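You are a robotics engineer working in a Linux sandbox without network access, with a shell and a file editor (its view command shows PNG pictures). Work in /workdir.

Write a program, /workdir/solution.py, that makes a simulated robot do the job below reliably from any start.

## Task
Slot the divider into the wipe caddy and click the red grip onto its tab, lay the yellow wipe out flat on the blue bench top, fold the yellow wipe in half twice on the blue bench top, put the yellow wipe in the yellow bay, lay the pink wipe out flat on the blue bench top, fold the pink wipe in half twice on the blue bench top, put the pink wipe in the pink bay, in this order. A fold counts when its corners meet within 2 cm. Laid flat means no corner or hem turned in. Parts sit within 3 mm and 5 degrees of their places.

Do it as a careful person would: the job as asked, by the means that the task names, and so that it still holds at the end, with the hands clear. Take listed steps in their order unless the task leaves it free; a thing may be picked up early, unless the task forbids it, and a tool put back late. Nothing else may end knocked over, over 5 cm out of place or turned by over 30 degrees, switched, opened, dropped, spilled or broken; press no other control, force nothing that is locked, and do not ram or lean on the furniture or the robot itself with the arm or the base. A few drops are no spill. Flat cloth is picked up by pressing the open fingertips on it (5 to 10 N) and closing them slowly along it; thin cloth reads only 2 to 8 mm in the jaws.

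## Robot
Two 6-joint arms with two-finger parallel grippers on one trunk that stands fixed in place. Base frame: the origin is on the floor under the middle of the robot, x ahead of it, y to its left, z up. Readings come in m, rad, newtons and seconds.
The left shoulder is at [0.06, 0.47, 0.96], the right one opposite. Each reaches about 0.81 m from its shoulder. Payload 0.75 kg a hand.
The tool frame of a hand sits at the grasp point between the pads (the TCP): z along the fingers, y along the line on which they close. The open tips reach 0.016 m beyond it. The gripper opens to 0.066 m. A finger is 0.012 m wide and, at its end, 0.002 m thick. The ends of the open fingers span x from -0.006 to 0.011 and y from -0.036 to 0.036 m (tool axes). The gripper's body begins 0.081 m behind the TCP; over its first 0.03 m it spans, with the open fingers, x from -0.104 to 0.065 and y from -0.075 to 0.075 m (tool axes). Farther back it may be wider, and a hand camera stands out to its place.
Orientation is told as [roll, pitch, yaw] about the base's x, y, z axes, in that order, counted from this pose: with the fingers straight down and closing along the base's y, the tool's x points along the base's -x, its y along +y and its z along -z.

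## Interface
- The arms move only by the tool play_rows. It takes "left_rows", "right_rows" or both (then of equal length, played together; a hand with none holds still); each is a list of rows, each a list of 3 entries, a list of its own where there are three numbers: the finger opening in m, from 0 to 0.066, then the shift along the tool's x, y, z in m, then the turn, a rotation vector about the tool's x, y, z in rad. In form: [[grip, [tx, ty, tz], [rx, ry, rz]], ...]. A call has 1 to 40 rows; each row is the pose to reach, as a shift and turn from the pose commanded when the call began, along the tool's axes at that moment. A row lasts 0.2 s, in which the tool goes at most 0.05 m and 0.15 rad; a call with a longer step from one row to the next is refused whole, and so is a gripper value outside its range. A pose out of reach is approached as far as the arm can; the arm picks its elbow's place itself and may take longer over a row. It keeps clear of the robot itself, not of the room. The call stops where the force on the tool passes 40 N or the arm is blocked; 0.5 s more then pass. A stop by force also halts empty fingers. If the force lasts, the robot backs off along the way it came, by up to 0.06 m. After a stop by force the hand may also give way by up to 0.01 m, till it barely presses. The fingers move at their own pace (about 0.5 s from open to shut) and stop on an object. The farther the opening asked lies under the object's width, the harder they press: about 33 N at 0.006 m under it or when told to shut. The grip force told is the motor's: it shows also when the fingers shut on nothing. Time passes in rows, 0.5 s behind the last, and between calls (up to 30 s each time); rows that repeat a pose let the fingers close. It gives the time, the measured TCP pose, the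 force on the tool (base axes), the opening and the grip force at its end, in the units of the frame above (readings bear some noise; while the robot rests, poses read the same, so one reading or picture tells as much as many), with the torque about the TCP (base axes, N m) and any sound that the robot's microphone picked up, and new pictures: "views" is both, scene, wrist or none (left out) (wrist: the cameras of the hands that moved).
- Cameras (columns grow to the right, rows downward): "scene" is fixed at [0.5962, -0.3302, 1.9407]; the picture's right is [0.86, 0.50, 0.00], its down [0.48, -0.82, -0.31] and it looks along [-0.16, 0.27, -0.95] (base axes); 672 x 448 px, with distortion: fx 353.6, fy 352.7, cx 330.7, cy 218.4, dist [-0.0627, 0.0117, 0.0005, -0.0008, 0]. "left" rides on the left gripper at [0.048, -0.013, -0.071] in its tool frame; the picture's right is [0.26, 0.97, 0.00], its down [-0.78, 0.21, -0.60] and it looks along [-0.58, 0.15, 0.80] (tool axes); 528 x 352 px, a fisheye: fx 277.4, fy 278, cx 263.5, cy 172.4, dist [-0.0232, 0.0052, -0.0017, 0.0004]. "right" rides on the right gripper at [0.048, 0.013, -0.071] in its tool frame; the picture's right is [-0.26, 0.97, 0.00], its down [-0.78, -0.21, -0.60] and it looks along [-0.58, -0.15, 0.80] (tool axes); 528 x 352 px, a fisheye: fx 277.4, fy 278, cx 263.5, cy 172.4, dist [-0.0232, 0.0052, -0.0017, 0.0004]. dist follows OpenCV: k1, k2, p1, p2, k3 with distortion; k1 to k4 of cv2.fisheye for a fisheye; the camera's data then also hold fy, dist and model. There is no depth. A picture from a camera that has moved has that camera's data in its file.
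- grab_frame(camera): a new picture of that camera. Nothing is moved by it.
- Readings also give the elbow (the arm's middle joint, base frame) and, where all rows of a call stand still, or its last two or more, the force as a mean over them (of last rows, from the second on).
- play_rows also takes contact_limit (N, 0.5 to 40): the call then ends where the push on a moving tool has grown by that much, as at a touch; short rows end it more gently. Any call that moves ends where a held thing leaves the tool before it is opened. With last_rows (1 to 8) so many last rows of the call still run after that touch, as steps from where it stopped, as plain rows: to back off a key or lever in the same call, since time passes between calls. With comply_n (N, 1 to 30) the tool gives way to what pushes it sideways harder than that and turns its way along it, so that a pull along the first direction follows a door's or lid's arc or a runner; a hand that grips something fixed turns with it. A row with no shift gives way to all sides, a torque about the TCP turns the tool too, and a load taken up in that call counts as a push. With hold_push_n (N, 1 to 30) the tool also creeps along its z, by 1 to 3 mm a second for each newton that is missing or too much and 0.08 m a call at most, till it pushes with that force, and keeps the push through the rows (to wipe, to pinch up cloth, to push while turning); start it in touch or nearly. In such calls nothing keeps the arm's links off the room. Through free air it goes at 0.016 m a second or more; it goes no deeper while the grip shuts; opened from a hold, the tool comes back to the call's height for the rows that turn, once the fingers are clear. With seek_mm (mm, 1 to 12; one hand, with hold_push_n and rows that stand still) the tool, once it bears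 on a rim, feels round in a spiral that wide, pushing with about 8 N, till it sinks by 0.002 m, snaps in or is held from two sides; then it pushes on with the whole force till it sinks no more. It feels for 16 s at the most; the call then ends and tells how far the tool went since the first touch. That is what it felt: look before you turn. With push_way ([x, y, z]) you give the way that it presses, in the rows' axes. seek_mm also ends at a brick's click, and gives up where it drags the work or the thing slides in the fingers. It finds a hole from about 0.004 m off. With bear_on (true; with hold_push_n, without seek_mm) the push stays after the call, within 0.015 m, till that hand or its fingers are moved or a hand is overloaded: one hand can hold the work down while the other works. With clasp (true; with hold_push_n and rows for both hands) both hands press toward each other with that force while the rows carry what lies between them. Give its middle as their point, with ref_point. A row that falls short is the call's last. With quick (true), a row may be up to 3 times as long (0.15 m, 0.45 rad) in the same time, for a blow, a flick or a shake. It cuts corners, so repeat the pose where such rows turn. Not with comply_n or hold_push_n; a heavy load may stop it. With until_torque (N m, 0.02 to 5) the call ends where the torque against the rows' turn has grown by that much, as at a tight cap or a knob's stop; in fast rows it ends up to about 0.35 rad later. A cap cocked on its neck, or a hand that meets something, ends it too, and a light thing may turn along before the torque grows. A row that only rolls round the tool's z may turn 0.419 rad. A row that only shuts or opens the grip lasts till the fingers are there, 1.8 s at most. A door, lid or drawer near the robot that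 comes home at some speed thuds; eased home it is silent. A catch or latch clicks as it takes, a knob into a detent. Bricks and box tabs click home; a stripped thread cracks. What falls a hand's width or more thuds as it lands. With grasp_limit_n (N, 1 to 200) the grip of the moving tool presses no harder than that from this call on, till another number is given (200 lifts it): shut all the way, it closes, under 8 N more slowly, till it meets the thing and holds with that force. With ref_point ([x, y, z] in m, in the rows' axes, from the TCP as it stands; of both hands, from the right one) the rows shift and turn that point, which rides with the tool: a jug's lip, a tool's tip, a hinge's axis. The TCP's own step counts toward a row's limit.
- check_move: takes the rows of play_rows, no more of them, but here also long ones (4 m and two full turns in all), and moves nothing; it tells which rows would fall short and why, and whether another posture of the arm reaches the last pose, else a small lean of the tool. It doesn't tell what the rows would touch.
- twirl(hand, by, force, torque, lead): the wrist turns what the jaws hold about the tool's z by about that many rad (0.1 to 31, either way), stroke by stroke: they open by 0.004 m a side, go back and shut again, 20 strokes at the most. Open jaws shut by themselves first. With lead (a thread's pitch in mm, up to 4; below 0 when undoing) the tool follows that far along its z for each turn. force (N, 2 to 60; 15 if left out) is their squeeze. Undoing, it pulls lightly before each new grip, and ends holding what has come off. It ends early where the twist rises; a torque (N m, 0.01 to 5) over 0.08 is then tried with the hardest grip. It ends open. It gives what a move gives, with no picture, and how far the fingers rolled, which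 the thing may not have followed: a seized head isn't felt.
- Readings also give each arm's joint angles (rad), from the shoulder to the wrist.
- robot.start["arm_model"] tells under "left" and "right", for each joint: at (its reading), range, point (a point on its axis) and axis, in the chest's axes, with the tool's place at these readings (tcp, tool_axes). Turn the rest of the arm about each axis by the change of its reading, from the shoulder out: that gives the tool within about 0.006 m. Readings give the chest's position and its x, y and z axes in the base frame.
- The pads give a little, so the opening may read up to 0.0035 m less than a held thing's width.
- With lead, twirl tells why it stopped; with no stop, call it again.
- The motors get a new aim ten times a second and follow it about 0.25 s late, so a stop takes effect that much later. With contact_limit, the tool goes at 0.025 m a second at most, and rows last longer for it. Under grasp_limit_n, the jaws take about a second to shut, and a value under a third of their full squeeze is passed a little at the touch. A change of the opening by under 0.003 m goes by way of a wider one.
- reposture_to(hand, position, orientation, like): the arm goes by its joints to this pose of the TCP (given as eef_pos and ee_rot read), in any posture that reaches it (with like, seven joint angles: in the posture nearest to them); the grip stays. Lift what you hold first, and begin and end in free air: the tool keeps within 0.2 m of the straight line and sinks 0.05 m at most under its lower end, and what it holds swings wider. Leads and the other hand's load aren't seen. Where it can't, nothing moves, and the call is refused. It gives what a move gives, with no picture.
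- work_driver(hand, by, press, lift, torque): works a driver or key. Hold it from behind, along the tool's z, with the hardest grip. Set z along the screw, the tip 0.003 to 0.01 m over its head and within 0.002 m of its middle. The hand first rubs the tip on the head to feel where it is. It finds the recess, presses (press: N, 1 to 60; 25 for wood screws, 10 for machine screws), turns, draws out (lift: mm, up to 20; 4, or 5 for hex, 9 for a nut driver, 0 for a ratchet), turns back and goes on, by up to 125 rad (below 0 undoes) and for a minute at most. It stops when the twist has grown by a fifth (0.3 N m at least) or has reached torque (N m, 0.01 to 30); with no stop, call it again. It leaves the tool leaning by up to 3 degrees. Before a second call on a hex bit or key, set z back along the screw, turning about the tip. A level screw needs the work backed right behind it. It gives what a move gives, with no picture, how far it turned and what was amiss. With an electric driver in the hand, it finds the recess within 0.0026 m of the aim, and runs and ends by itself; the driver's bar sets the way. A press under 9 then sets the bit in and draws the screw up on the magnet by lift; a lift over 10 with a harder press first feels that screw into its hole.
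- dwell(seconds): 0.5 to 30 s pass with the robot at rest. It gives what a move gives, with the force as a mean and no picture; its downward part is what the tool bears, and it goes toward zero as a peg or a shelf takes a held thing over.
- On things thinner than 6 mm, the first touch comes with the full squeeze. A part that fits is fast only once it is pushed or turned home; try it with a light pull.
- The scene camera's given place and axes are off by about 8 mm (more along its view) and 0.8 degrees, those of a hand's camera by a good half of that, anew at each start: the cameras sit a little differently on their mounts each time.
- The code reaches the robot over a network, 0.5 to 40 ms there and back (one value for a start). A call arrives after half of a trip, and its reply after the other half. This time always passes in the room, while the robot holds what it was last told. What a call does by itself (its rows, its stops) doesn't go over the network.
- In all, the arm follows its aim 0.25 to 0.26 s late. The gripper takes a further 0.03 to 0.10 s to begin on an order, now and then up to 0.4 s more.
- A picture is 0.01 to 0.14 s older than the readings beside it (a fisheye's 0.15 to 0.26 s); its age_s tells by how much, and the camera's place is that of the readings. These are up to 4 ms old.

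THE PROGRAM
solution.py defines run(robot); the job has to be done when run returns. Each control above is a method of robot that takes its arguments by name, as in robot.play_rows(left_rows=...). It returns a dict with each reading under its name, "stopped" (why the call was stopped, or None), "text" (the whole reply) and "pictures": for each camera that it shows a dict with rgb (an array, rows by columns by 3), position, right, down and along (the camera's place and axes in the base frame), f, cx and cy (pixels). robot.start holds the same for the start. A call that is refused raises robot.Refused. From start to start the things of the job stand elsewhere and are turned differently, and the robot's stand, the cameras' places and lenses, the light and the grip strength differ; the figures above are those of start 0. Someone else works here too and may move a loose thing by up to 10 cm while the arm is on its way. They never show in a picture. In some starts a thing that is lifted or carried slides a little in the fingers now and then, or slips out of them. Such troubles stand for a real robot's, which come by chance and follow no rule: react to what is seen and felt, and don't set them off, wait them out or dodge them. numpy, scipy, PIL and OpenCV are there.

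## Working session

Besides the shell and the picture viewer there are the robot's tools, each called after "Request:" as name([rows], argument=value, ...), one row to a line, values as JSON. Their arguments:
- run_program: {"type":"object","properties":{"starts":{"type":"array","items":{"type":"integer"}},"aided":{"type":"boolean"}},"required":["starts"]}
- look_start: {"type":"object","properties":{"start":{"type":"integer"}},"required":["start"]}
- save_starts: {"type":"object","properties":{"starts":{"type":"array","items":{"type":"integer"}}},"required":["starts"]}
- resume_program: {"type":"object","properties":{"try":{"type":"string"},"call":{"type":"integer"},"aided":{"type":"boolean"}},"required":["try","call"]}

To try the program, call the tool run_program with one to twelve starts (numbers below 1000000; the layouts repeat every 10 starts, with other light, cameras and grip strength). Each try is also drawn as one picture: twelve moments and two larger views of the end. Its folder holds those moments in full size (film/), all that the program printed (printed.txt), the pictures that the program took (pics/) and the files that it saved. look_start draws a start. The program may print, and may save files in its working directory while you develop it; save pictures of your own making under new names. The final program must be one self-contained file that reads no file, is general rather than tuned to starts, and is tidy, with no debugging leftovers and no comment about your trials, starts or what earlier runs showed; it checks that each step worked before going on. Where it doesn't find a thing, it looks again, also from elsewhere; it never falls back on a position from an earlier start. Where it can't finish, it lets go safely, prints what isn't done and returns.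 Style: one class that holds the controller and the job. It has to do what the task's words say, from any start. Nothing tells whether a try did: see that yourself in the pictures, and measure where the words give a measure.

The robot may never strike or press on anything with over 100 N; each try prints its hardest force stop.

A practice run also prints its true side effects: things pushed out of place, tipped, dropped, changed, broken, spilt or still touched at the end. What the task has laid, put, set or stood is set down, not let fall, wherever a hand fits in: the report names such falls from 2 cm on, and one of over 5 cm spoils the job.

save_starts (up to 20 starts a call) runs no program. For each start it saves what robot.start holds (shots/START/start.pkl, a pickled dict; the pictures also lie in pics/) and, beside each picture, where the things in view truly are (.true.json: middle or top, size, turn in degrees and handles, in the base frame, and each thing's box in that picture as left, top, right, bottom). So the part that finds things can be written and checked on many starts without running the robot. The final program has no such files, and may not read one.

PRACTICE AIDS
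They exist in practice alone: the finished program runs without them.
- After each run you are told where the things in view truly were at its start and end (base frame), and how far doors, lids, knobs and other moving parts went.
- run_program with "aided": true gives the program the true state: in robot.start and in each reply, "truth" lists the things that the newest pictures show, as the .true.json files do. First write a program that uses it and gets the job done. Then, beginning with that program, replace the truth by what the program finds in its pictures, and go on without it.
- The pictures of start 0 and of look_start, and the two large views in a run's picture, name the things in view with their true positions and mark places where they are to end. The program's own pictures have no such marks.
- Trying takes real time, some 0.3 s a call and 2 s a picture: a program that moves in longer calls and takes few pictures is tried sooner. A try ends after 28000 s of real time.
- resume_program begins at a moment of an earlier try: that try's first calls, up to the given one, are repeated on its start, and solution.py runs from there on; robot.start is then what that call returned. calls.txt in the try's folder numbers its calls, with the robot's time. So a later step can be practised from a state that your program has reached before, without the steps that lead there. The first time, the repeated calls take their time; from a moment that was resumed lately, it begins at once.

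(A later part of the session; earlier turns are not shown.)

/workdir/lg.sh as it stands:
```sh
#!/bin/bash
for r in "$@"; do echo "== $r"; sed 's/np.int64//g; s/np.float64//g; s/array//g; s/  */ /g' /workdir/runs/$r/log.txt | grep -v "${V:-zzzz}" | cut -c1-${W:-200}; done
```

```bash
cd /workdir; V='CHECK\|trays\|fit_caddy\|down {' W=200 ./lg.sh 086_start2 | head -120
```

```text
== 086_start2
[25 58s 77r] steady True
[29 66s 87r] sight_part [-7.5 1.3 7.3] share 0.58 truth err (([3.1, 2.1]), (0.5))
[32 70s 94r] sight_part [ 0.1 -0.2 0.8] share 0.54 truth err (([3.2, 1.9]), (0.5))
[35 75s 100r] taken 0.0029
[40 80s 111r] above [0.505, -0.201, 0.834] 90.0 0 [0.801, 0.868] tool err [ 0.1 -0.8 -2.6] 0.0029
[42 86s 120r] worked -0.0003
[45 89s 125r] home -0.0002549517014214242
[52 102s 142r] sight_part [ 0.9 1.2 -27.3] share 0.91 truth err (([-4.2, -0.2]), (0.9))
[55 106s 148r] sight_part [ -0.5 -0.2 -11.5] share 0.82 truth err (([-4.7, -0.5]), (0.2))
[58 111s 154r] taken 0.017
[63 117s 166r] above [0.505, -0.199, 0.84] 90.0 0 [0.829, 0.851] tool err [-0.9 0.5 -1.5] 0.017
[65 122s 175r] worked -0.0008
[66 122s 176r] TEXT ['heard: snap']
[68 125s 179r] home -0.00010747144082579041
[73 132s 190r] tray black [ 0.4729 0.0995 -0.1745] [ 0.7279 0.1195 -1.5708] left 0.5
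[78 142s 203r] rim 0.0036 [-0.3 -1.6 -0.9]
[80 149s 217r] rim 0.0036 [-1.6 -3.8 0.3]
[86 157s 233r] STATE yellow [[377, 579, 7], [380, 465, 5], [498, 380, 31], [340, 498, 11]] open 0.19 top 80 sides [89, 114, 148, 198] xy 233 3d 234
[86 157s 233r] QUAD None
[86 157s 233r] STEP yellow lay_out
[86 157s 233r] edges []
[86 157s 233r] SCRATCH
[87 157s 234r] grab left [384. 566. 742.] 0.0 0.0 (0, [-7, 13, 7])
[93 168s 264r] STOP stopped in row 5 (left hand): the held thing left the tool; the commanded pose is now the measured one
[95 171s 288r] pinched [0.0017]
[99 192s 378r] length 0.308 [[-1, -4, 6], [-58, -29, -237], [-53, -15, -275], [-51, -31, -200]]
[101 199s 411r] TEXT ["left hand out of reach, approached as far as the arm can: row 20 (row 20: the arm can't take that pose from this posture; short by 0.006 m and 0.0 rad)"]
[105 206s 445r] catch right scene->wrist [15. 6.] out -2.71 truth (2, [-9, -14, 45])
[108 211s 467r] TEXT ['right hand out of reach, approached as far as the arm can: row 6 (row 6: joint 2 at its end (1 is at the shoulder); short by 0.004 m and 0.0 rad)']
[109 212s 473r] pinched [0.0019]
[123 226s 562r] span 0.372 reached 0.3556 [0.0017, 0.0021] yaws [-0.0, 0.0] [[3, 177, 2], [-74, -28, -111], [-17, -183, 39], [-39, 13, -149]]
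[125 230s 583r] lay from 0.38 [[-1, 171, -1], [-47, -38, -142], [-40, -193, 17], [-28, 9, -170]]
[133 249s 683r] catch left scene->wrist [ 2. -1.] out 0.16 truth (3, [-2, 1, 4])
[137 255s 712r] pinched [0.0021]
[144 265s 768r] span 0.270 reached 0.2586 [0.0019, 0.0019] yaws [-2.36, 2.36] [[-30, 84, -254], [-52, -107, -162], [-27, -133, 23], [-7, 130, 10]]
[146 268s 788r] lay from 0.35 [[-8, 93, -262], [-47, -138, -175], [-34, -136, 8], [-10, 125, 6]]
[151 284s 851r] STATE yellow [[549, 168, 4], [427, -35, 1], [266, -45, 3], [351, 220, 2]] open 0.58 top 25 sides [205, 237, 161, 278] xy 354 3d 354
[151 284s 851r] QUAD ([[279, -29], [411, -40], [574, 169], [314, 221]], 'sides', [133, 265, 266, 253], 'gaps', [1, 4, 25, 2], 'bends', [17, 18, 5, 5])
[151 284s 851r] STEP yellow lay_out
[151 284s 851r] edges [(-0.5, (0.046)), (1.3, (0.035)), (3.0, (0.025))]
[155 292s 864r] catch right scene->wrist [-1. -2.] out -0.74 truth (1, [-3, -1, 1])
[156 292s 866r] catch left scene->wrist [2. 4.] out 0.39 truth (0, [-3, 0, 4])
[160 298s 892r] pinched [0.0017, 0.0019]
[170 309s 953r] span 0.286 reached 0.2688 [0.0021, 0.0017] yaws [-2.36, 2.36] [[-4, 139, 20], [-12, -135, 4], [-8, -137, -267], [8, 146, -263]]
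[170 309s 953r] RELAY
[172 312s 969r] lay from 0.35 [[-13, 137, 14], [-14, -132, 3], [1, -145, -263], [15, 141, -265]]
[177 328s 1017r] STATE yellow [[288, 253, 1], [295, -34, 11], [586, -34, 1], [578, 254, 1]] open 0.99 top 11 sides [290, 287, 291, 288] xy 414 3d 414
[177 328s 1017r] QUAD ([[299, -41], [585, -37], [582, 249], [294, 249]], 'sides', [286, 287, 288, 290], 'gaps', [7, 4, 2, 5], 'bends', [1, 4, 3, 2])
[177 328s 1017r] STEP yellow fold_over
[181 336s 1027r] corner left 2 5 truth (0, [-4, -1, 1])
[182 336s 1028r] corner right 3 0 truth (1, [-1, 7, 11])
[186 342s 1048r] pinched [0.0021, 0.0021]
[188 344s 1059r] corner left 4 -9 truth (3, [-7, -4, 1])
[189 344s 1060r] corner right 4 4 truth (2, [-5, 0, 1])
[191 347s 1072r] corner left -1 0 truth (3, [-6, -4, 1])
[192 347s 1073r] corner right 1 1 truth (2, [-4, 1, 1])
[195 350s 1086r] laid [[[2, 23, -3], [-3, -245, 21], [28, -262, -19], [16, 26, -19]], [[-3, 259, -3], [-8, -9, 21], [23, -26, -19], [11, 262, -19]]] [([-1., -2., 0.]), ([-2., 1., -3.])]
[203 360s 1109r] STATE yellow [[496, 239, 9], [505, -37, 2], [504, -43, 1], [491, 246, 1]] open 0.5 top 16 sides [12, 276, 6, 289] xy 289 3d 289
[203 360s 1109r] QUAD ([[366, -52], [507, -46], [496, 243], [352, 236]], 'sides', [141, 289, 144, 289], 'gaps', [2, 5, 3, 9], 'bends', [1, 2, 2, 4])
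[203 360s 1109r] STEP yellow turn_strip
[203 360s 1109r] room [(0.033), (0.031), (0.032), (0.036), (0.047), (0.053), (0.049), (0.043), (0.034)]
[210 380s 1151r] slid {'left': ([4.9, 6. , 1.3]), 'right': ([ 9. , -2.9, 2. ])}
[213 387s 1161r] STATE yellow [[596, -25, 8], [322, -40, 3], [316, -40, 1], [603, -19, 1]] open 0.5 top 14 sides [12, 274, 6, 288] xy 288 3d 288
[213 387s 1161r] QUAD ([[320, -40], [607, -20], [593, 122], [308, 102]], 'sides', [287, 144, 286, 142], 'gaps', [4, 4, 11, 2], 'bends', [4, 1, 6, 2])
[213 387s 1161r] STEP yellow fold_again
[218 401s 1177r] corner left 2 4 truth (2, [10, -145, 1])
[219 401s 1178r] corner right 2 1 truth (2, [-3, 1, 1])
[219 401s 1178r] room 0.03596688709969619
[223 412s 1217r] pinched [0.0023]
[227 418s 1247r] pinched [0.0029]
[228 418s 1248r] held [[263, 6, -6], [-11, -6, 4], [-13, -9, 3], [269, 12, -14]]
[230 420s 1262r] at 0.0021 [[204, 2, -116], [-9, -1, 6], [-13, -2, 6], [211, 8, -124]] room 0.022
[231 420s 1263r] corner left -1 18 truth (3, [10, -140, 1])
[233 422s 1277r] at 0.0019 [[138, -3, -91], [-9, 2, 8], [-13, 2, 7], [143, 3, -99]] room 0.025
[235 424s 1288r] at 0.0019 [[91, -7, -51], [-9, 3, 9], [-13, 5, 8], [96, -1, -59]] room 0.034
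[237 426s 1298r] at 0.0019 [[64, -11, -16], [-12, 1, 4], [-16, 4, 3], [70, -6, -24]] room 0.045
[244 436s 1327r] TEXT ['left hand out of reach, approached as far as the arm can: row 21 (row 21: joint 4, 6 at its end (1 is at the shoulder); short by 0.008 m and 0.052 rad)']
[245 436s 1329r] STATE yellow [[536, -26, 8], [519, -30, 25], [503, -28, 34], [542, -21, 1]] open 0.27 top 34 sides [10, 24, 18, 52] xy 40 3d 52
[245 436s 1329r] QUAD ([[391, -41], [547, -26], [531, 116], [386, 110]], 'sides', [157, 143, 145, 151], 'gaps', [8, 8, 4, 4], 'bends', [2, 1, 1, 1])
[245 436s 1329r] STEP yellow turn_pack
[251 457s 1389r] slid {'left': ([ 5. , 5.1, -3.4])}
[254 463s 1405r] STATE yellow [[482, 105, 7], [484, 88, 24], [481, 73, 34], [478, 110, 1]] open 0.26 top 34 sides [9, 24, 18, 50] xy 37 3d 50
[254 463s 1405r] QUAD ([[344, -44], [494, -44], [485, 109], [341, 100]], 'sides', [150, 153, 144, 144], 'gaps', [1, 8, 5, 2], 'bends', [1, 2, 2, 1])
[254 463s 1405r] STEP yellow stow
[260 476s 1444r] pinched [0.0038]
[263 481s 1487r] in bay xy 37 3d 44
[269 490s 1516r] STATE yellow [[467, -121, 12], [464, -147, 22], [468, -156, 29], [466, -120, 5]] open 0.28 top 29 sides [7, 28, 12, 43] xy 36 3d 43
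[269 490s 1516r] QUAD ([[341, -288], [487, -277], [468, -120], [326, -135]], 'sides', [147, 158, 143, 154], 'gaps', [2, 8, 3, 2], 'bends', [2, 4, 1, 1])
[270 490s 1517r] STATE pink [[640, 537, 1], [575, 464, 1], [584, 322, 4], [732, 508, 1]] open 0.32 top 66 sides [96, 98, 142, 238] xy 238 3d 238
[270 490s 1517r] QUAD ([[600, 308], [686, 356], [746, 489], [554, 553]], 'sides', [99, 146, 202, 249], 'gaps', [15, 7, 12, 20], 'bends', [12, 4, 7, 8])
[270 490s 1517r] STEP pink lay_out
[270 490s 1517r] edges [(-0.7, (0.067)), (-3.1, (0.052))]
[270 490s 1517r] TROUBLE the wipe is out of reach
[277 497s 1528r] STATE pink [[640, 537, 1], [575, 464, 1], [584, 322, 4], [732, 508, 1]] open 0.32 top 66 sides [96, 98, 142, 238] xy 238 3d 238
[277 497s 1528r] QUAD ([[598, 319], [675, 338], [749, 490], [554, 552]], 'sides', [79, 169, 205, 238], 'gaps', [5, 10, 15, 20], 'bends', [10, 4, 7, 8])
[277 497s 1528r] STEP pink lay_out
[277 497s 1528r] edges [(-0.7, (0.064)), (-3.1, (0.049))]
[277 497s 1528r] TROUBLE the wipe is out of reach
[284 503s 1539r] STATE pink [[640, 537, 1], [575, 464, 1], [584, 322, 4], [732, 508, 1]] open 0.32 top 66 sides [96, 98, 142, 238] xy 238 3d 238
[284 503s 1539r] QUAD ([[599, 307], [688, 357], [746, 489], [555, 553]], 'sides', [102, 145, 201, 250], 'gaps', [17, 7, 12, 20], 'bends', [12, 3, 7, 8])
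[284 503s 1539r] STEP pink lay_out
[284 503s 1539r] edges [(-0.7, (0.069)), (-3.1, (0.053))]
[284 503s 1539r] TROUBLE the wipe is out of reach
[291 509s 1551r] STATE pink [[640, 537, 1], [575, 464, 1], [584, 322, 4], [732, 508, 1]] open 0.32 top 66 sides [96, 98, 142, 238] xy 238 3d 238
[291 509s 1551r] QUAD ([[599, 317], [677, 340], [749, 490], [554, 552]], 'sides', [81, 167, 204, 239], 'gaps', [7, 10, 16, 20], 'bends', [9, 4, 7, 8])
[291 509s 1551r] STEP pink lay_out
[291 509s 1551r] SCRATCH
[292 509s 1552r] grab left [578. 524. 742.] 0.0 0.0 (1, [-3, -60, 1])
[299 527s 1627r] pinched [0.0034]
[303 544s 1718r] length 0.269 [[13, -6, -50], [-40, 21, -168], [53, 19, -279], [14, -30, -124]]
[309 560s 1777r] grab left [424. 34. 742.] 0.0 0.0 (2, [2, -19, 1])
[316 576s 1826r] pinched [0.0021]
[320 593s 1899r] length 0.369 [[-34, -36, -370], [-14, 4, -252], [10, -8, 10], [-12, 54, -237]]
[326 608s 1967r] catch right scene->wrist [ 3. -0.] out -1.55 truth (0, [5, 0, 1])
[330 614s 1997r] pinched [0.0019]
[339 625s 2055r] span 0.373 reached 0.3616 [0.0021, 0.0021] yaws [0.0, 0.0] [[2, -186, -13], [1, -7, -166], [12, 183, 10], [-10, 24, -195]]
[341 628s 2075r] lay from 0.38 [[8, -171, -9], [25, -20, -177], [5, 174, 13], [15, 24, -215]]
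[349 648s 2181r] catch left scene->wrist [4. 2.] out 0.22 truth (3, [-5, 0, 4])
[353 653s 2213r] pinched [0.0019]
```

```bash
cd /workdir; grep -n -A28 "def smooth\|def flatten\|def pin" runs/087_start2/solution.py | head -80;  V='CHECK\|trays\|fit_caddy\|down {' W=220 ./lg.sh 087_start2; V='CHECK\|trays\|fit_caddy\|down {' W=200 ./lg.sh 086_start2 | tail -n +121
```

```text
1344:    def pinch_pose(self, hand, point, out, yaw, style, lean=0.0):
1345-        """The pose with one fingertip on the wipe, inset from a point of its border, and one on the bench; or None."""
1346-        inset, gap, step = style
1347-        middle = at(point, BENCH_Z + step / 2 - 0.0006) + (gap - inset) / 2 * way(out)
1348-        pose = self.stance(hand, middle, yaw, True, lean, turn(step / (inset + gap) * way(out + np.pi / 2)))
1349-        return pose and (pose[0] - pose[1] @ PAD_MIDDLE * [1, 1, 0], pose[1])
1350-
1351-    def hover(self, poses, height=0.045, grip=OPEN):
1352-        """Brings the hands over their poses, ready to look."""
1353-        if any(pose is None for pose in poses.values()):
1354-            raise RuntimeError("the wipe is out of reach")
1355-        self.swing({hand: (position + height * UP, axes) for hand, (position, axes) in poses.items()},
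1356-                   grips=dict.fromkeys(poses, grip), floor=GRIP_TOP + 0.04)
1357-        for hand in poses:
1358-            self.anchor(hand)
1359-
1360:    def pinch(self, poses, width, outs=None, push=PINCH_PUSH):
1361-        """Presses the open fingertips on the wipe, closes them slowly and lifts a little.
1362-
1363-        With outs, only the finger that stands toward that heading moves."""
1364-        if any(pose is None for pose in poses.values()):
1365-            raise RuntimeError("the wipe is out of reach")
1366-        self.glide({hand: [(position + 0.03 * UP, axes), (position, axes)] for hand, (position, axes) in poses.items()},
1367-                   grips=dict.fromkeys(poses, width), pushes=dict.fromkeys(poses, 2.0), speed=0.06, hold=1)
1368-        high = {hand: self.pose(hand)[0][2] - poses[hand][0][2] for hand in poses}
1369-        log('down', {h: ((1000 * (self.pose(h)[0] - poses[h][0])).round(1).tolist(), np.arccos(-poses[h][1][2, 2]).round(2)) for h in poses})  # dev
1370-        if max(high.values()) > 0.016:
1371-            raise RuntimeError("the fingers have met something")
1372-        pushes = {hand: push - high[hand] / np.sum(self.levers(hand, self.goal[hand]) ** 2 / STIFFNESS) for hand in poses}
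1373-        self.play({hand: [self.goal[hand]] for hand in poses}, pushes=pushes, hold=1)
1374-        steps = np.linspace(0, 1, round(width / 0.006) + 1)[1:]
1375-        slides = {hand: width / 2 * way(outs[hand]) if outs else 0.0 for hand in poses}
1376-        while len(steps):
1377-            stopped = self.play({hand: [self.joints(hand, position - t * slides[hand], axes) for t in steps]
1378-                                 for hand, (position, axes) in poses.items()},
1379-                                grips=dict.fromkeys(poses, width * (1 - steps)), pushes=pushes, hold=1)
1380-            steps = steps[1:][width * (1 - steps[1:]) < max(map(self.opening, poses))] if stopped else []
1381-        self.glide({hand: [(position - 1.2 * slides[hand] + 0.015 * UP, axes)] for hand, (position, axes) in poses.items()},
1382-                   speed=0.06, hold=1)
1383-        log('pinched', [self.opening(h) for h in poses])  # dev
1384-        self.check_hold(*poses)
1385-
1386-    def check_hold(self, *hands):
1387-        if not self.holds(*hands):
1388-            raise RuntimeError("the wipe is not in the fingers")
--
1671:        def pinch_at(hand, corner):
1672-            return self.pinch_pose(hand, corner - SIDE[hand] * aside * across, back, back - SIDE[hand] * np.pi / 2, HEM, 0.1)
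1673-
1674-        self.hover({hand: pinch_at(hand, quad.corners[near[hand]]) for hand in HANDS})
1675-        poses = {hand: pinch_at(hand, self.sight_corner(hand, quad.corners[near[hand]], way(back), SIDE[hand] * across))
1676-                 for hand in HANDS}
1677-        self.pinch(poses, HEM[0] + HEM[1], dict.fromkeys(HANDS, back))
1678-        axes = {hand: poses[hand][1] for hand in HANDS}
1679-        retreat = min(self.tip(hand)[0] for hand in HANDS) - NEAREST
1680-        tops = {hand: at(self.tip(hand), BENCH_Z + 0.13) + retreat * way(back) for hand in HANDS}
1681-        self.lead({hand: [tops[hand]] for hand in HANDS}, axes, hold=2)
1682-        goals = {hand: tops[hand] - 0.205 * way(back) + SIDE[hand] * aside * across for hand in HANDS}
1683-        for marks in FIRST_FOLD:
1684-            goals = {hand: self.sight_corner(hand, goals[hand], -way(back), SIDE[hand] * across) for hand in HANDS}
1685-            along = unit(goals["left"] - goals["right"])
1686-            ahead = np.cross(along, UP)
1687-            self.lead({hand: [at(goals[hand], BENCH_Z + z) - SIDE[hand] * (aside - 0.0015) * along - short * ahead
1688-                              for short, z in marks] for hand in HANDS},
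1689-                      {hand: rot_z(heading(along) - heading(across)) @ axes[hand] for hand in HANDS}, speed=0.08, hold=2)
1690-        log('laid', [rel(self, h, truth(self, h))  for h in HANDS], [(1000 * (self.pose(h)[0] - self.target(h)[0])).round() for h in HANDS])  # dev
1691-        self.let_go(dict.fromkeys(HANDS, heading(ahead)))
1692-        for hand in HANDS: self.anchor(hand); self.look(hand)  # dev
1693-
1694-    def slide(self, routes, width):
1695-        """Sets the fingertips down on the folded wipe and slides it over the bench, through lists of poses."""
1696-        self.hover({hand: route[0] for hand, route in routes.items()}, grip=width)
1697-        for part, push in ((slice(1), 2.0), (slice(1), SLIDE_PUSH), (slice(1, None), SLIDE_PUSH)):
1698-            if self.glide({hand: route[part] for hand, route in routes.items()}, speed=0.07, pushes=dict.fromkeys(routes, push), hold=1):
1699-                raise RuntimeError("the move was stopped")
--
1731:        def pinch_at(hand, corner):
1732-            if hand == "right":
1733-                return self.squeeze_pose(hand, corner, out)
1734-            return self.pinch_pose(hand, corner - 0.02 * across, back, back - np.pi / 2, SPINE, 0.45)
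== 087_start2
[0 328s 0r] resumed ['/workdir/runs/086_start2/ck_177.pkl'] ((0.00020000000000020002), '/workdir/runs/086_start2/ck_177.pkl')
[178 328s 1r] STATE yellow [[288, 253, 1], [295, -34, 11], [586, -34, 1], [578, 254, 1]] open 0.99 top 11 sides [290, 287, 291, 288] xy 414 3d 414
[178 328s 1r] QUAD ([[298, -41], [585, -37], [582, 249], [294, 249]], 'sides', [287, 287, 288, 291], 'gaps', [7, 4, 2, 5], 'bends', [1, 4, 3, 2])
[179 328s 3r] before [[0, 0, 1], [7, -287, 11], [298, -287, 1], [290, 1, 1]] xy 414 3d 414 top 11
[183 337s 24r] corner left 2 5 truth (0, [-4, -1, 1])
[184 337s 25r] corner right 3 0 truth (1, [-1, 7, 11])
[188 343s 56r] pinched [0.0021, 0.0021]
[190 345s 71r] corner left 3 -2 truth (3, [-7, -4, 1])
[191 345s 73r] corner right 2 -2 truth (2, [-6, 0, 1])
[193 348s 92r] corner left -1 0 truth (3, [-6, -4, 1])
[194 348s 93r] corner right 0 0 truth (2, [-5, 0, 1])
[197 350s 114r] laid [[[-6, 18, 21], [-5, -249, 19], [22, -260, -19], [8, 27, -19]], [[-8, 253, 21], [-7, -14, 19], [20, -25, -19], [6, 262, -19]]] [([-1., -2., -0.]), ([-2., 1., -4.])]
[205 361s 147r] STATE yellow [[484, 254, 3], [499, -31, 2], [497, -35, 1], [484, 253, 1]] open 0.5 top 12 sides [2, 285, 5, 288] xy 289 3d 289
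[205 361s 147r] QUAD ([[360, -44], [500, -38], [488, 254], [345, 243]], 'sides', [140, 292, 143, 288], 'gaps', [2, 4, 4, 3], 'bends', [1, 2, 2, 2])
[205 361s 147r] room [(0.037), (0.033), (0.033), (0.036), (0.047), (0.053), (0.049), (0.043), (0.034)]
[212 381s 225r] slid {'left': ([6. , 7.1, 1.3]), 'right': ([ 8.5, -3.1, 1.7])}
[215 388s 245r] STATE yellow [[601, -23, 3], [318, -41, 2], [313, -40, 1], [600, -22, 1]] open 0.5 top 12 sides [2, 284, 5, 288] xy 289 3d 289
[215 388s 245r] QUAD ([[317, -40], [608, -23], [591, 121], [306, 101]], 'sides', [291, 145, 285, 141], 'gaps', [5, 5, 5, 3], 'bends', [1, 2, 2, 1])
[220 402s 275r] corner left 2 4 truth (2, [8, -145, 1])
[221 402s 277r] corner right 1 1 truth (1, [1, 0, 2])
[221 402s 277r] room 0.03571074283823857
[225 418s 373r] pinched [0.0025]
[229 424s 410r] pinched [0.0]
[229 424s 410r] Traceback (most recent call last):
 File "solution.py", line 2006, in run
 exec(open('/workdir/cmd.txt').read(), {**globals(), 'job': job, 'start': start})
 ~~~~^^^^^^^^^^^^^^^^^^^^^^^^^^^^^^^^^^^^^^^^^^^^^^^^^^^^^^^^^^^^^^^^^^^^^^^^^^^^
 File "<string>", line 4, in <module>
 File "solution.py", line 1741, in fold_again
 self.pinch({"left": poses["left"]}, SPINE[0] + SPINE[1], {"left": back})
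 ~~~~~~~~~~^^^^^^^^^^^^^^^^^^^^^^^^^^^^^^^^^^^^^^^^^^^^^^^^^^^^^^^^^^^^^^
 File "solution.py", line 1384, in pinch
 self.check_hold(*poses)
 ~~~~~~~~~~~~~~~^^^^^^^^
 File "solution.py", line 1388, in check_hold
 raise RuntimeError("the wipe is not in the fingers")
RuntimeError: the wipe is not in the fingers

[360 663s 2274r] span 0.270 reached 0.2572 [0.0019, 0.0019] yaws [-2.36, 2.36] [[-8, -117, 0], [-44, -136, -244], [10, 150, -260], [-8, 133, 19]]
[362 666s 2292r] lay from 0.35 [[-9, -115, 3], [-28, -139, -245], [3, 151, -257], [-16, 129, 11]]
[367 682s 2352r] STATE pink [[296, -19, 1], [523, -71, 4], [585, 218, 1], [289, 238, 7]] open 0.89 top 26 sides [257, 233, 296, 297] xy 388 3d 388
[367 682s 2352r] QUAD ([[289, -12], [532, -72], [597, 218], [295, 239]], 'sides', [250, 298, 302, 251], 'gaps', [2, 7, 13, 5], 'bends', [8, 6, 4, 3])
[367 682s 2352r] STEP pink lay_out
[367 682s 2352r] edges [(-0.2, (0.009)), (1.5, (0.007)), (3.1, (0.04)), (-1.7, (0.058))]
[371 690s 2367r] catch right scene->wrist [3. 0.] out -1.04 truth (1, [-5, -3, 4])
[372 690s 2368r] catch left scene->wrist [5. 3.] out 0.71 truth (2, [-4, 0, 1])
[376 696s 2396r] pinched [0.0013, 0.0019]
[383 705s 2442r] span 0.290 reached 0.2783 [0.0019, 0.0011] yaws [-2.36, 2.35] [[12, -139, -275], [-10, -140, 5], [-1, 147, 13], [-1, 146, -283]]
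[383 705s 2442r] RELAY
[385 708s 2460r] lay from 0.35 [[20, -145, -279], [-11, -139, -3], [-7, 143, 7], [5, 143, -286]]
[390 724s 2516r] STATE pink [[589, -21, 21], [300, -38, 3], [285, 253, 9], [573, 269, 1]] open 0.99 top 21 sides [291, 290, 291, 289] xy 411 3d 411
[390 724s 2516r] QUAD ([[306, -38], [596, -24], [578, 266], [289, 250]], 'sides', [290, 291, 290, 288], 'gaps', [4, 9, 4, 2], 'bends', [2, 1, 2, 2])
[390 724s 2516r] STEP pink fold_over
[394 732s 2531r] corner left 3 8 truth (2, [-1, -4, 9])
[395 732s 2532r] corner right 3 2 truth (1, [-3, 2, 3])
[399 738s 2560r] pinched [0.0019, 0.0027]
[401 740s 2573r] corner left -3 -11 truth (3, [-5, -1, 1])
[402 740s 2574r] corner right -8 8 truth (0, [-10, 5, 18])
[404 743s 2590r] corner left -3 -1 truth (3, [-6, 0, 1])
[405 743s 2591r] corner right 3 3 truth (0, [-6, 6, 16])
[408 745s 2606r] laid [[[40, -262, -4], [2, -255, -3], [-3, 27, 10], [2, 28, -19]], [[25, -22, -4], [-13, -15, -3], [-18, 267, 10], [-13, 268, -19]]] [([-2., -2., -1.]), ([-3., 2., -1.])]
[416 756s 2634r] STATE pink [[510, -35, 3], [497, -25, 21], [475, 255, 6], [470, 256, 1]] open 0.51 top 21 sides [294, 24, 281, 7] xy 294 3d 294
[416 756s 2634r] QUAD ([[372, -52], [512, -36], [476, 253], [332, 238]], 'sides', [142, 291, 145, 293], 'gaps', [3, 3, 2, 4], 'bends', [1, 1, 1, 1])
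[416 756s 2634r] STEP pink turn_strip
[416 756s 2634r] room [(0.037), (0.032), (0.031), (0.034), (0.044), (0.054), (0.049), (0.044), (0.034)]
[423 776s 2694r] slid {'left': ([5.5, 7. , 1.3]), 'right': ([ 8.5, -3.1, 1.9])}
[426 783s 2712r] STATE pink [[309, -42, 5], [319, -30, 21], [598, -25, 6], [600, -20, 1]] open 0.5 top 21 sides [292, 22, 279, 7] xy 292 3d 292
[426 783s 2712r] QUAD ([[317, -41], [603, -21], [594, 122], [300, 100]], 'sides', [287, 144, 295, 143], 'gaps', [3, 4, 5, 5], 'bends', [2, 1, 2, 1])
[426 783s 2712r] STEP pink fold_again
[431 798s 2737r] corner left 0 4 truth (1, [19, -134, 21])
[432 798s 2738r] corner right 2 -1 truth (0, [-6, -1, 5])
[432 798s 2738r] room 0.0368028335917713
[436 808s 2800r] pinched [0.0027]
[440 814s 2834r] pinched [0.0019]
[441 814s 2835r] held [[-3, 0, 14], [-8, -1, 19], [266, 1, -9], [268, 6, -14]]
[443 816s 2852r] at 0.0029 [[-4, 4, 15], [-9, 5, 20], [198, -14, -119], [201, -9, -124]] room 0.021
[444 816s 2853r] corner left 2 1 truth (3, [-1, -145, 1])
[446 818s 2869r] at 0.0032 [[-6, 3, 17], [-8, 5, 23], [127, -22, -94], [130, -18, -99]] room 0.024
[448 820s 2882r] at 0.0034 [[-9, 2, 18], [-8, 3, 23], [80, -27, -54], [83, -23, -59]] room 0.032
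[450 822s 2895r] at 0.0034 [[-12, 1, 16], [-10, -1, 22], [52, -30, -18], [55, -26, -24]] room 0.044
[457 833s 2931r] TEXT ['left hand out of reach, approached as far as the arm can: row 21 (row 21: joint 4, 6 at its end (1 is at the shoulder); short by 0.009 m and 0.052 rad)']
[458 833s 2933r] STATE pink [[521, -28, 5], [530, -25, 7], [523, -41, 6], [526, -37, 1]] open 0.26 top 20 sides [11, 10, 17, 7] xy 17 3d 17
[458 833s 2933r] QUAD ([[386, -47], [537, -38], [520, 111], [374, 96]], 'sides', [151, 150, 147, 143], 'gaps', [4, 10, 5, 4], 'bends', [1, 1, 1, 1])
[458 833s 2933r] STEP pink turn_pack
[464 853s 2991r] slid {'left': ([ 2.4, 2.6, -3.2])}
[470 864s 3037r] slid {'left': ([-8.8, -9.2, 1.7])}
[473 870s 3055r] STATE pink [[626, 83, 17], [624, 96, 15], [628, 91, 3], [628, 91, 1]] open 0.24 top 36 sides [18, 13, 14, 2] xy 13 3d 18
[473 870s 3055r] QUAD ([[498, -44], [633, -50], [631, 100], [507, 102]], 'sides', [136, 150, 124, 146], 'gaps', [5, 4, 7, 2], 'bends', [2, 7, 1, 1])
[473 870s 3055r] STEP pink stow
[474 875s 3063r] TEXT ['right hand out of reach, approached as far as the arm can: row 21 (row 21: joint 2 at its end (1 is at the shoulder); short by 0.02 m and 0.017 rad)']
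[478 882s 3088r] TEXT ['right hand out of reach, approached as far as the arm can: row 6 (row 6: joint 2 at its end (1 is at the shoulder); short by 0.004 m and 0.0 rad)']
[479 883s 3098r] pinched [0.0029]
[482 889s 3141r] in bay xy 30 3d 32
[488 898s 3173r] STATE pink [[658, -141, 5], [637, -117, 14], [650, -122, 8], [649, -121, 5]] open 0.27 top 32 sides [22, 33, 15, 3] xy 32 3d 33
[488 898s 3173r] QUAD ([[533, -285], [672, -265], [661, -114], [498, -147]], 'sides', [140, 151, 167, 143], 'gaps', [1, 6, 16, 11], 'bends', [2, 2, 2, 5])
[488 898s 3173r] FAILED the pink wipe does not lie folded in its bay
```

```bash
cd /workdir; for s in 0 8 9; do V='CHECK\|trays\|fit_caddy\|down {\|QUAD\|rim \|sight_part\|lay from\|TEXT' W=170 ./lg.sh 086_start$s; done | cut -c1-170 | head -230
```

```text
== 086_start0
[25 58s 76r] steady True
[35 74s 97r] taken 0.0029
[40 81s 111r] above [0.451, -0.251, 0.83] 90.0 1 [0.796, 0.864] tool err [-3.6 -1.8 -5.4] 0.0029
[42 87s 120r] worked 0.0026
[45 90s 126r] home 0.017486674922228884
[50 93s 134r] above [0.455, -0.249, 0.833] 90.0 11 [0.782, 0.883] tool err [-0.1 -0.4 -3.6] 0.0029
[52 99s 144r] worked -0.0012
[55 102s 149r] home 0.01773697867303725
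[60 105s 155r] above [0.455, -0.248, 0.835] 89.0 11 [0.784, 0.886] tool err [-0.2 0.5 -1.3] 0.0029
[62 111s 163r] worked -0.0022
[65 114s 169r] home 0.017538728514317037
[70 117s 176r] above [0.455, -0.248, 0.834] 90.0 11 [0.784, 0.885] tool err [-0.2 1.2 -1.9] 0.0029
[72 123s 188r] worked -0.0013
[75 126s 193r] home 0.017816813851420754
[75 126s 193r] Traceback (most recent call last):
 File "solution.py", line 1991, in run
 exec(open('/workdir/cmd.txt').read(), {**globals(), 'job': job, 'start': start})
 ~~~~^^^^^^^^^^^^^^^^^^^^^^^^^^^^^^^^^^^^^^^^^^^^^^^^^^^^^^^^^^^^^^^^^^^^^^^^^^^^
 File "<string>", line 1, in <module>
 File "solution.py", line 1170, in slot_divider
 raise RuntimeError("the divider does not go into its slots")
RuntimeError: the divider does not go into its slots

== 086_start8
[25 57s 74r] steady True
[35 72s 96r] taken 0.003
[40 78s 109r] above [0.502, -0.15, 0.828] 90.0 1 [0.794, 0.862] tool err [-2.7 -0. -9.4] 0.003
[42 84s 117r] worked -0.0024
[45 87s 122r] home -0.0003067630239935726
[58 109s 151r] taken 0.0172
[63 115s 161r] above [0.504, -0.152, 0.839] 90.0 0 [0.828, 0.851] tool err [-0.7 0. -3.1] 0.0172
[65 120s 170r] worked -0.0005
[68 122s 176r] home -0.0007320540283012322
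[73 129s 187r] tray black [0.6334 0.4297 1.4661] [0.6334 0.4697 1.4661] left 0.0
[86 149s 237r] STATE yellow [[373, 626, 5], [381, 518, 5], [481, 390, 3], [325, 536, 5]] open 0.27 top 53 sides [102, 108, 162, 214] xy 260 3d 260
[86 149s 237r] STEP yellow lay_out
[86 149s 237r] edges []
[86 149s 237r] SCRATCH
[87 149s 238r] grab left [374. 616. 742.] 0.0 0.0 (0, [-1, 10, 5])
[94 162s 289r] pinched [0.0026]
[98 183s 375r] length 0.339 [[5, -2, 9], [-29, -15, -252], [-3, 25, -349], [-23, -19, -193]]
[101 191s 411r] TROUBLE no corner of the wipe shows
[109 213s 497r] STATE yellow [[256, 185, 23], [425, 176, 1], [524, 218, 2], [468, 208, 7]] open 0.29 top 39 sides [214, 171, 108, 57] xy 270 3d 271
[109 213s 497r] STEP yellow lay_out
[109 213s 497r] edges []
[109 213s 497r] SCRATCH
[110 213s 499r] grab left [268. 210. 742.] 0.0 0.0 (0, [-12, -25, 23])
[117 228s 550r] pinched [0.0036]
[121 245s 633r] length 0.316 [[-15, 12, 4], [31, -12, -225], [53, 8, -325], [74, -24, -162]]
[127 260s 717r] catch right scene->wrist [-6. -2.] out -1.86 truth (2, [29, 10, 2])
[131 266s 749r] pinched [0.0032]
[141 277s 816r] span 0.332 reached 0.3191 [0.0036, 0.0032] yaws [-0.0, 0.0] [[-16, 158, -2], [-44, -18, -143], [15, -158, -11], [27, 62, -151]]
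[151 299s 929r] catch left scene->wrist [1. 4.] out 0.13 truth (3, [7, -2, 3])
[155 304s 963r] pinched [0.0018]
[162 314s 1009r] span 0.270 reached 0.2580 [0.0018, 0.0028] yaws [-2.36, 2.36] [[1, 137, -252], [-16, -155, -225], [-5, -118, -17], [-2, 126, 15]]
[169 334s 1075r] STATE yellow [[521, 246, 1], [425, -32, 1], [280, 20, 4], [282, 273, 13]] open 0.78 top 24 sides [241, 294, 154, 253] xy 337 3d 337
[169 334s 1075r] STEP yellow lay_out
[169 334s 1075r] edges [(-0.3, (0.015)), (1.4, (0.054)), (3.0, (0.041))]
[173 342s 1087r] catch right scene->wrist [ 7. -3.] out -2.41 truth (2, [29, 9, 4])
[174 342s 1088r] catch left scene->wrist [-6. 5.] out 1.94 truth (3, [-4, -8, 13])
[178 348s 1111r] pinched [0.0032, 0.0018]
[184 355s 1141r] span 0.274 reached 0.2611 [0.0018, 0.0032] yaws [0.79, 2.36] [[14, 125, -245], [-1, -166, -223], [6, -142, 2], [-7, 127, 25]]
[184 355s 1141r] RELAY
[191 374s 1202r] STATE yellow [[522, 271, 1], [470, -17, 1], [306, 7, 9], [280, 286, 7]] open 0.82 top 16 sides [243, 293, 166, 280] xy 358 3d 358
[191 374s 1202r] STEP yellow lay_out
[191 374s 1202r] SCRATCH
[192 374s 1204r] grab left [514. 252. 742.] 0.0 0.0 (0, [8, 19, 1])
[199 393s 1263r] pinched [0.0036]
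[203 412s 1358r] length 0.308 [[10, -3, 12], [-56, -10, -235], [-19, 41, -310], [26, -8, -206]]
[209 427s 1451r] catch right scene->wrist [5. 2.] out -1.82 truth (2, [19, 5, 2])
[213 433s 1489r] pinched [0.0042]
[223 443s 1564r] span 0.324 reached 0.3120 [0.0036, 0.002] yaws [0.0, 0.0] [[11, 157, 13], [-66, -69, -60], [-15, -156, -9], [-30, 27, -174]]
[233 466s 1687r] catch left scene->wrist [ 4. -2.] out 0.10 truth (3, [7, -2, 6])
[237 472s 1713r] pinched [0.0022]
[242 479s 1757r] span 0.246 reached 0.2337 [0.0024, 0.002] yaws [-2.36, 2.36] [[-21, 118, -253], [-12, -161, -215], [11, -123, -8], [-3, 112, 17]]
[249 499s 1844r] STATE yellow [[512, 253, 6], [475, -30, 1], [250, 22, 7], [274, 259, 11]] open 0.76 top 25 sides [238, 285, 231, 238] xy 352 3d 352
[249 499s 1844r] STEP yellow lay_out
[249 499s 1844r] edges [(-0.2, (0.023)), (1.5, (0.036)), (3.0, (0.044)), (-1.7, (0.067))]
[253 506s 1857r] catch right scene->wrist [ 4. -2.] out -1.13 truth (1, [4, -2, 1])
[254 506s 1858r] catch left scene->wrist [5. 3.] out 0.76 truth (0, [-17, 4, 6])
[258 513s 1889r] pinched [0.0, 0.0022]
[258 513s 1889r] TROUBLE the wipe is not in the fingers
[265 527s 1936r] STATE yellow [[510, 255, 3], [475, -32, 1], [260, 18, 1], [277, 260, 11]] open 0.76 top 21 sides [233, 289, 221, 243] xy 353 3d 353
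[265 527s 1936r] STEP yellow lay_out
[265 527s 1936r] edges [(-0.2, (0.027)), (1.5, (0.042)), (3.0, (0.041)), (-1.7, (0.072))]
[269 534s 1948r] catch right scene->wrist [-0. -4.] out -1.01 truth (1, [4, -2, 1])
[270 534s 1950r] catch left scene->wrist [6. 1.] out 0.58 truth (0, [-20, 8, 3])
[274 540s 1979r] pinched [0.0018, 0.0026]
[281 547s 2021r] span 0.290 reached 0.2726 [0.0026, 0.0018] yaws [-2.36, 2.35] [[16, 145, -2], [4, -149, 3], [36, -92, -255], [-1, 164, -238]]
[281 547s 2021r] RELAY
[288 567s 2098r] STATE yellow [[254, 302, 9], [280, 17, 8], [554, 63, 28], [544, 326, 4]] open 0.97 top 28 sides [291, 286, 279, 264] xy 406 3d 406
[288 567s 2098r] STEP yellow lay_out
[288 567s 2098r] edges [(1.7, (0.018)), (-3.0, (0.008))]
[292 575s 2110r] catch right scene->wrist [-7. 1.] out -2.26 truth (1, [5, -1, 8])
[293 575s 2112r] catch left scene->wrist [-3. 9.] out 2.51 truth (0, [6, -3, 9])
[294 579s 2121r] TROUBLE the fingers have met something
[302 601s 2164r] STATE yellow [[254, 302, 9], [280, 17, 8], [554, 63, 28], [544, 326, 4]] open 0.97 top 28 sides [291, 286, 279, 264] xy 406 3d 406
[302 601s 2164r] STEP yellow lay_out
[302 601s 2164r] SCRATCH
[303 601s 2166r] grab left [296. 34. 742.] 0.0 0.0 (1, [-16, -17, 8])
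[310 620s 2230r] pinched [0.0028]
[314 640s 2324r] length 0.345 [[31, -10, -247], [10, -13, 24], [57, -4, -232], [-45, 30, -361]]
[320 656s 2412r] catch right scene->wrist [18. 1.] out -1.41 truth (3, [4, -1, 13])
[324 662s 2453r] pinched [0.0018]
[337 675s 2526r] span 0.397 reached 0.3807 [0.0028, 0.002] yaws [-0.0, -0.0] [[44, -16, -143], [14, 184, 24], [-33, -2, -155], [-7, -195, 15]]
[347 697s 2638r] catch left scene->wrist [7. 1.] out 0.06 truth (0, [4, 2, 16])
[351 703s 2670r] pinched [0.0016]
[355 710s 2710r] span 0.234 reached 0.2220 [0.0016, 0.0016] yaws [-2.36, 2.36] [[7, 117, 14], [13, 120, -281], [63, -124, -261], [1, -125, 12]]
[362 730s 2793r] STATE yellow [[281, 278, 7], [573, 277, 1], [554, -16, 1], [273, 12, 8]] open 0.96 top 15 sides [266, 292, 294, 282] xy 401 3d 401
[362 730s 2793r] STEP yellow lay_out
[362 730s 2793r] edges [(-0.0, (0.022)), (1.6, (0.014)), (-1.6, (0.03)), (-3.1, (0.019))]
[368 742s 2824r] slid {'left': ([ 1.5, 0.2, -0.2]), 'right': ([ 8.1, -1.7, -0.1])}
[371 750s 2843r] STATE yellow [[238, 275, -33], [513, 287, 1], [511, -4, 1], [243, -2, -31]] open 0.9 top 8 sides [277, 277, 291, 270] xy 396 3d 397
[371 750s 2843r] edges [(0.0, (0.029)), (1.6, (0.037)), (-1.5, (0.04)), (3.1, (0.023))]
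[375 758s 2858r] catch right scene->wrist [ 1. -4.] out -0.84 truth (2, [5, -2, 1])
[376 758s 2860r] catch left scene->wrist [9. 6.] out 0.88 truth (1, [9, -1, 1])
[380 764s 2890r] pinched [0.0, 0.0018]
[380 764s 2890r] TROUBLE the wipe is not in the fingers
[387 778s 2946r] STATE yellow [[237, 274, -24], [510, 284, 1], [521, -3, 1], [244, -6, -20]] open 0.92 top 9 sides [280, 274, 287, 278] xy 397 3d 398
[387 778s 2946r] STEP yellow lay_out
[387 778s 2946r] edges [(0.0, (0.028)), (-1.5, (0.026)), (-3.1, (0.009)), (1.6, (0.035))]
[391 785s 2959r] catch right scene->wrist [4. 0.] out -0.75 truth (2, [5, -3, 1])
[392 785s 2961r] catch left scene->wrist [0. 6.] out 0.85 truth (1, [7, -1, 1])
[396 792s 2993r] pinched [0.0016, 0.002]
[402 800s 3037r] span 0.278 reached 0.2665 [0.0018, 0.0016] yaws [-2.36, 2.35] [[50, 165, -255], [1, 131, 7], [1, -142, 4], [5, -110, -284]]
[402 800s 3037r] RELAY
[409 819s 3113r] STATE yellow [[578, 305, 3], [296, 292, 9], [291, 12, 9], [578, 19, 10]] open 0.99 top 17 sides [286, 282, 280, 287] xy 410 3d 410
[409 819s 3113r] FAILED the yellow wipe does not lie folded in its bay
== 086_start9
[25 58s 76r] steady True
[35 72s 96r] taken 0.0029
[40 78s 108r] above [0.454, -0.25, 0.833] 90.0 1 [0.799, 0.867] tool err [-1.2 0.3 -4. ] 0.0029
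[42 84s 116r] worked -0.0013
[45 87s 121r] home -1.655654302412657e-05
[58 109s 152r] taken 0.0169
[63 116s 163r] above [0.454, -0.25, 0.839] -90.0 0 [0.828, 0.85] tool err [-1. 0.4 -3.2] 0.0167
[65 120s 170r] worked -0.0001
[68 123s 176r] home -0.00015113071101247044
[73 129s 188r] tray black [ 0.6443 0.0402 -0.2793] [0.5793 0.1202 1.5697] left 0.5
[86 155s 230r] tray black [0.5785 0.1196 1.5359] [0.7035 0.1196 1.5697] left 0.5
[99 174s 266r] STATE yellow [[318, 520, 5], [332, 418, 5], [422, 281, 1], [254, 417, 2]] open 0.29 top 54 sides [121, 103, 164, 216] xy 261 3d 261
[99 174s 266r] STEP yellow lay_out
[99 174s 266r] edges []
[99 174s 266r] SCRATCH
[100 174s 267r] grab left [340. 514. 742.] 0.0 0.0 (0, [-22, 6, 5])
[107 188s 319r] pinched [0.0018]
[111 208s 410r] length 0.325 [[18, -6, -8], [22, -27, -218], [-58, 28, -336], [-22, 30, -188]]
[117 223s 484r] catch right scene->wrist [ 2. -4.] out -1.44 truth (2, [-2, 2, 3])
[121 228s 515r] pinched [0.0018]
[135 242s 594r] span 0.389 reached 0.3741 [0.002, 0.0018] yaws [0.0, -0.0] [[16, 195, -8], [-3, 17, -160], [-5, -186, 0], [-3, 51, -142]]
[145 264s 710r] catch left scene->wrist [3. 1.] out 0.03 truth (1, [3, 1, 1])
[149 270s 738r] pinched [0.0022]
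[157 280s 790r] span 0.282 reached 0.2666 [0.0024, 0.0015] yaws [-2.36, 2.36] [[9, 157, -274], [-2, 135, -1], [-3, -134, -1], [83, -81, -251]]
[164 299s 860r] STATE yellow [[577, 208, 1], [298, 178, 9], [293, -90, 13], [571, -83, 2]] open 0.93 top 18 sides [291, 281, 268, 278] xy 412 3d 412
[164 299s 860r] STEP yellow lay_out
[164 299s 860r] edges [(-0.0, (0.016)), (-1.6, (0.022)), (1.7, (0.023)), (-3.1, (0.038))]
[168 306s 872r] catch right scene->wrist [ 3. -3.] out -0.82 truth (3, [-1, 1, 2])
[169 306s 873r] catch left scene->wrist [2. 6.] out 0.87 truth (0, [3, 1, 1])
[173 312s 898r] pinched [0.0018, 0.002]
[181 321s 943r] span 0.302 reached 0.2824 [0.0024, 0.0015] yaws [-2.36, 2.35] [[-4, 142, 9], [-1, 109, -270], [8, -170, -267], [-7, -139, -9]]
[181 321s 943r] RELAY
[188 339s 1009r] STATE yellow [[285, 194, 10], [572, 196, 1], [584, -93, 5], [298, -89, 13]] open 0.98 top 13 sides [283, 287, 289, 286] xy 414 3d 414
[188 339s 1009r] STEP yellow lay_out
[188 339s 1009r] edges [(0.0, (0.011)), (1.6, (0.012)), (-1.6, (0.028)), (-3.1, (0.03))]
[192 346s 1019r] catch right scene->wrist [5. 1.] out -0.68 truth (2, [-2, 0, 5])
[193 346s 1020r] catch left scene->wrist [0. 4.] out 0.84 truth (1, [3, 2, 1])
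[197 353s 1044r] pinched [0.002, 0.0022]
[204 361s 1079r] span 0.290 reached 0.2735 [0.002, 0.0026] yaws [-2.36, 2.35] [[8, 167, -268], [-5, 135, 0], [0, -143, 7], [-1, -117, -278]]
[204 361s 1079r] RELAY
[211 380s 1138r] STATE yellow [[580, 195, 1], [298, 188, 8], [281, -93, 12], [559, -82, 1]] open 0.99 top 12 sides [278, 282, 282, 278] xy 415 3d 415
[211 380s 1138r] STEP yellow lay_out
[211 380s 1138r] SCRATCH
[212 380s 1139r] grab left [562. 174. 742.] 0.0 0.0 (0, [18, 21, 1])
[219 399s 1185r] pinched [0.0024]
[223 418s 1273r] length 0.356 [[18, -13, 31], [20, 5, -231], [-71, -41, -325], [13, -8, -227]]
[229 433s 1358r] catch right scene->wrist [-12. 2.] out -2.28 truth (2, [5, -4, 24])
[233 438s 1397r] pinched [0.002]
[244 450s 1476r] span 0.384 reached 0.3713 [0.0024, 0.0022] yaws [-0.0, 0.0] [[25, 188, 25], [-59, -3, -131], [-9, -186, 17], [-27, 11, -165]]
[254 473s 1602r] catch left scene->wrist [ 1. -4.] out 0.06 truth (3, [1, 5, 1])
[258 479s 1634r] pinched [0.002]
[264 487s 1681r] span 0.258 reached 0.2452 [0.002, 0.0022] yaws [-2.36, 2.36] [[9, 171, -264], [-9, -110, -261], [-4, -127, 14], [2, 127, 0]]
[271 506s 1754r] STATE yellow [[559, 177, 4], [511, -103, 1], [252, -96, 12], [279, 153, 11]] open 0.88 top 24 sides [281, 284, 259, 250] xy 411 3d 411
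[271 506s 1754r] STEP yellow lay_out
[271 506s 1754r] edges [(-0.1, (0.024)), (1.6, (0.027)), (-1.6, (0.052)), (3.1, (0.051))]
[275 513s 1764r] catch right scene->wrist [8. 2.] out -0.84 truth (1, [-13, 3, 1])
[276 513s 1765r] catch left scene->wrist [5. 3.] out 0.76 truth (0, [0, 3, 4])
[280 519s 1789r] pinched [0.0022, 0.0018]
[286 526s 1826r] span 0.278 reached 0.2625 [0.002, 0.0022] yaws [-2.36, 2.36] [[1, 135, 5], [-1, -133, -6], [28, -162, -266], [4, 102, -269]]
[286 526s 1826r] RELAY
[293 545s 1891r] STATE yellow [[287, 194, 3], [297, -83, 8], [573, -105, 8], [570, 173, 1]] open 0.98 top 13 sides [284, 277, 277, 278] xy 414 3d 414
[293 545s 1891r] STEP yellow lay_out
[293 545s 1891r] edges [(0.0, (0.031)), (1.5, (0.027))]
[297 552s 1905r] catch right scene->wrist [ 9. -0.] out -0.91 truth (2, [-3, 2, 8])
[298 552s 1906r] catch left scene->wrist [-1. 2.] out 0.82 truth (3, [4, -6, 1])
[302 558s 1928r] pinched [0.002, 0.0024]
[308 566s 1963r] span 0.278 reached 0.2669 [0.0024, 0.002] yaws [-2.36, 2.35] [[4, 178, -255], [4, -95, -268], [-1, -135, 0], [-5, 130, 2]]
[308 566s 1963r] RELAY
[315 584s 2034r] STATE yellow [[569, 215, 4], [565, -60, 1], [288, -91, 6], [294, 182, 10]] open 0.98 top 10 sides [277, 275, 279, 273] xy 415 3d 415
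[315 584s 2034r] STEP yellow lay_out
[315 584s 2034r] edges []
[315 584s 2034r] SCRATCH
[316 584s 2035r] grab left [302. -82. 742.] 0.0 0.22 (2, [-14, -9, 6])
[323 600s 2079r] pinched [0.0024]
[327 619s 2197r] length 0.355 [[22, -3, -363], [5, 33, -229], [13, -17, 14], [-30, -19, -226]]
[333 633s 2281r] catch right scene->wrist [-1. -9.] out -1.77 truth (0, [-2, 2, 6])
[337 639s 2311r] STOP stopped in row 3 (right hand): the held thing left the tool; the commanded pose is now the measured one
[337 639s 2311r] pinched [0.0007]
[337 639s 2311r] TROUBLE the wipe is not in the fingers
[345 662s 2418r] STATE yellow [[443, 87, 4], [392, 156, 1], [276, 132, 44], [394, 83, 5]] open 0.34 top 44 sides [49, 86, 126, 134] xy 173 3d 178
[345 662s 2418r] STEP yellow lay_out
[345 662s 2418r] SCRATCH
[346 662s 2420r] grab left [274. 118. 742.] 0.0 0.0 (2, [2, 14, 44])
[353 677s 2475r] pinched [0.0029]
[357 695s 2578r] length 0.330 [[-48, -1, -325], [33, 28, -181], [-3, 5, 32], [39, -2, -231]]
[363 710s 2659r] catch right scene->wrist [-7. -7.] out -1.65 truth (0, [0, 2, 3])
[367 716s 2694r] pinched [0.0013]
[379 728s 2782r] span 0.370 reached 0.3582 [0.0029, 0.0015] yaws [-0.0, 0.0] [[-5, -178, 4], [26, 42, -131], [-3, 183, 27], [24, 22, -175]]
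[389 750s 2910r] catch left scene->wrist [-1. 6.] out 0.33 truth (3, [-6, -6, 12])
[393 756s 2942r] pinched [0.0015]
[402 766s 3003r] span 0.294 reached 0.2763 [0.0015, 0.0013] yaws [-2.36, 2.36] [[-4, -139, 4], [8, -81, -266], [46, 162, -249], [-10, 137, 9]]
[409 785s 3077r] STATE yellow [[282, -87, 4], [557, -60, 10], [572, 215, 7], [287, 196, 1]] open 0.98 top 11 sides [283, 276, 275, 286] xy 419 3d 419
[409 785s 3077r] STEP yellow lay_out
[409 785s 3077r] edges [(1.6, (0.025)), (3.1, (0.025))]
[413 794s 3090r] catch right scene->wrist [7. 9.] out 2.36 truth (3, [-6, -8, 1])
[414 794s 3092r] catch left scene->wrist [-0. 3.] out 0.81 truth (2, [0, 3, 7])
[418 800s 3119r] pinched [0.0015, 0.0018]
[423 806s 3156r] span 0.266 reached 0.2539 [0.0018, 0.0015] yaws [0.79, 2.38] [[19, -142, -276], [43, 125, -245], [-6, 127, 7], [10, -140, -12]]
[423 806s 3156r] RELAY
[430 825s 3224r] STATE yellow [[580, -95, 9], [559, 184, 10], [284, 191, 5], [308, -80, 1]] open 0.97 top 10 sides [273, 280, 275, 272] xy 412 3d 412
```

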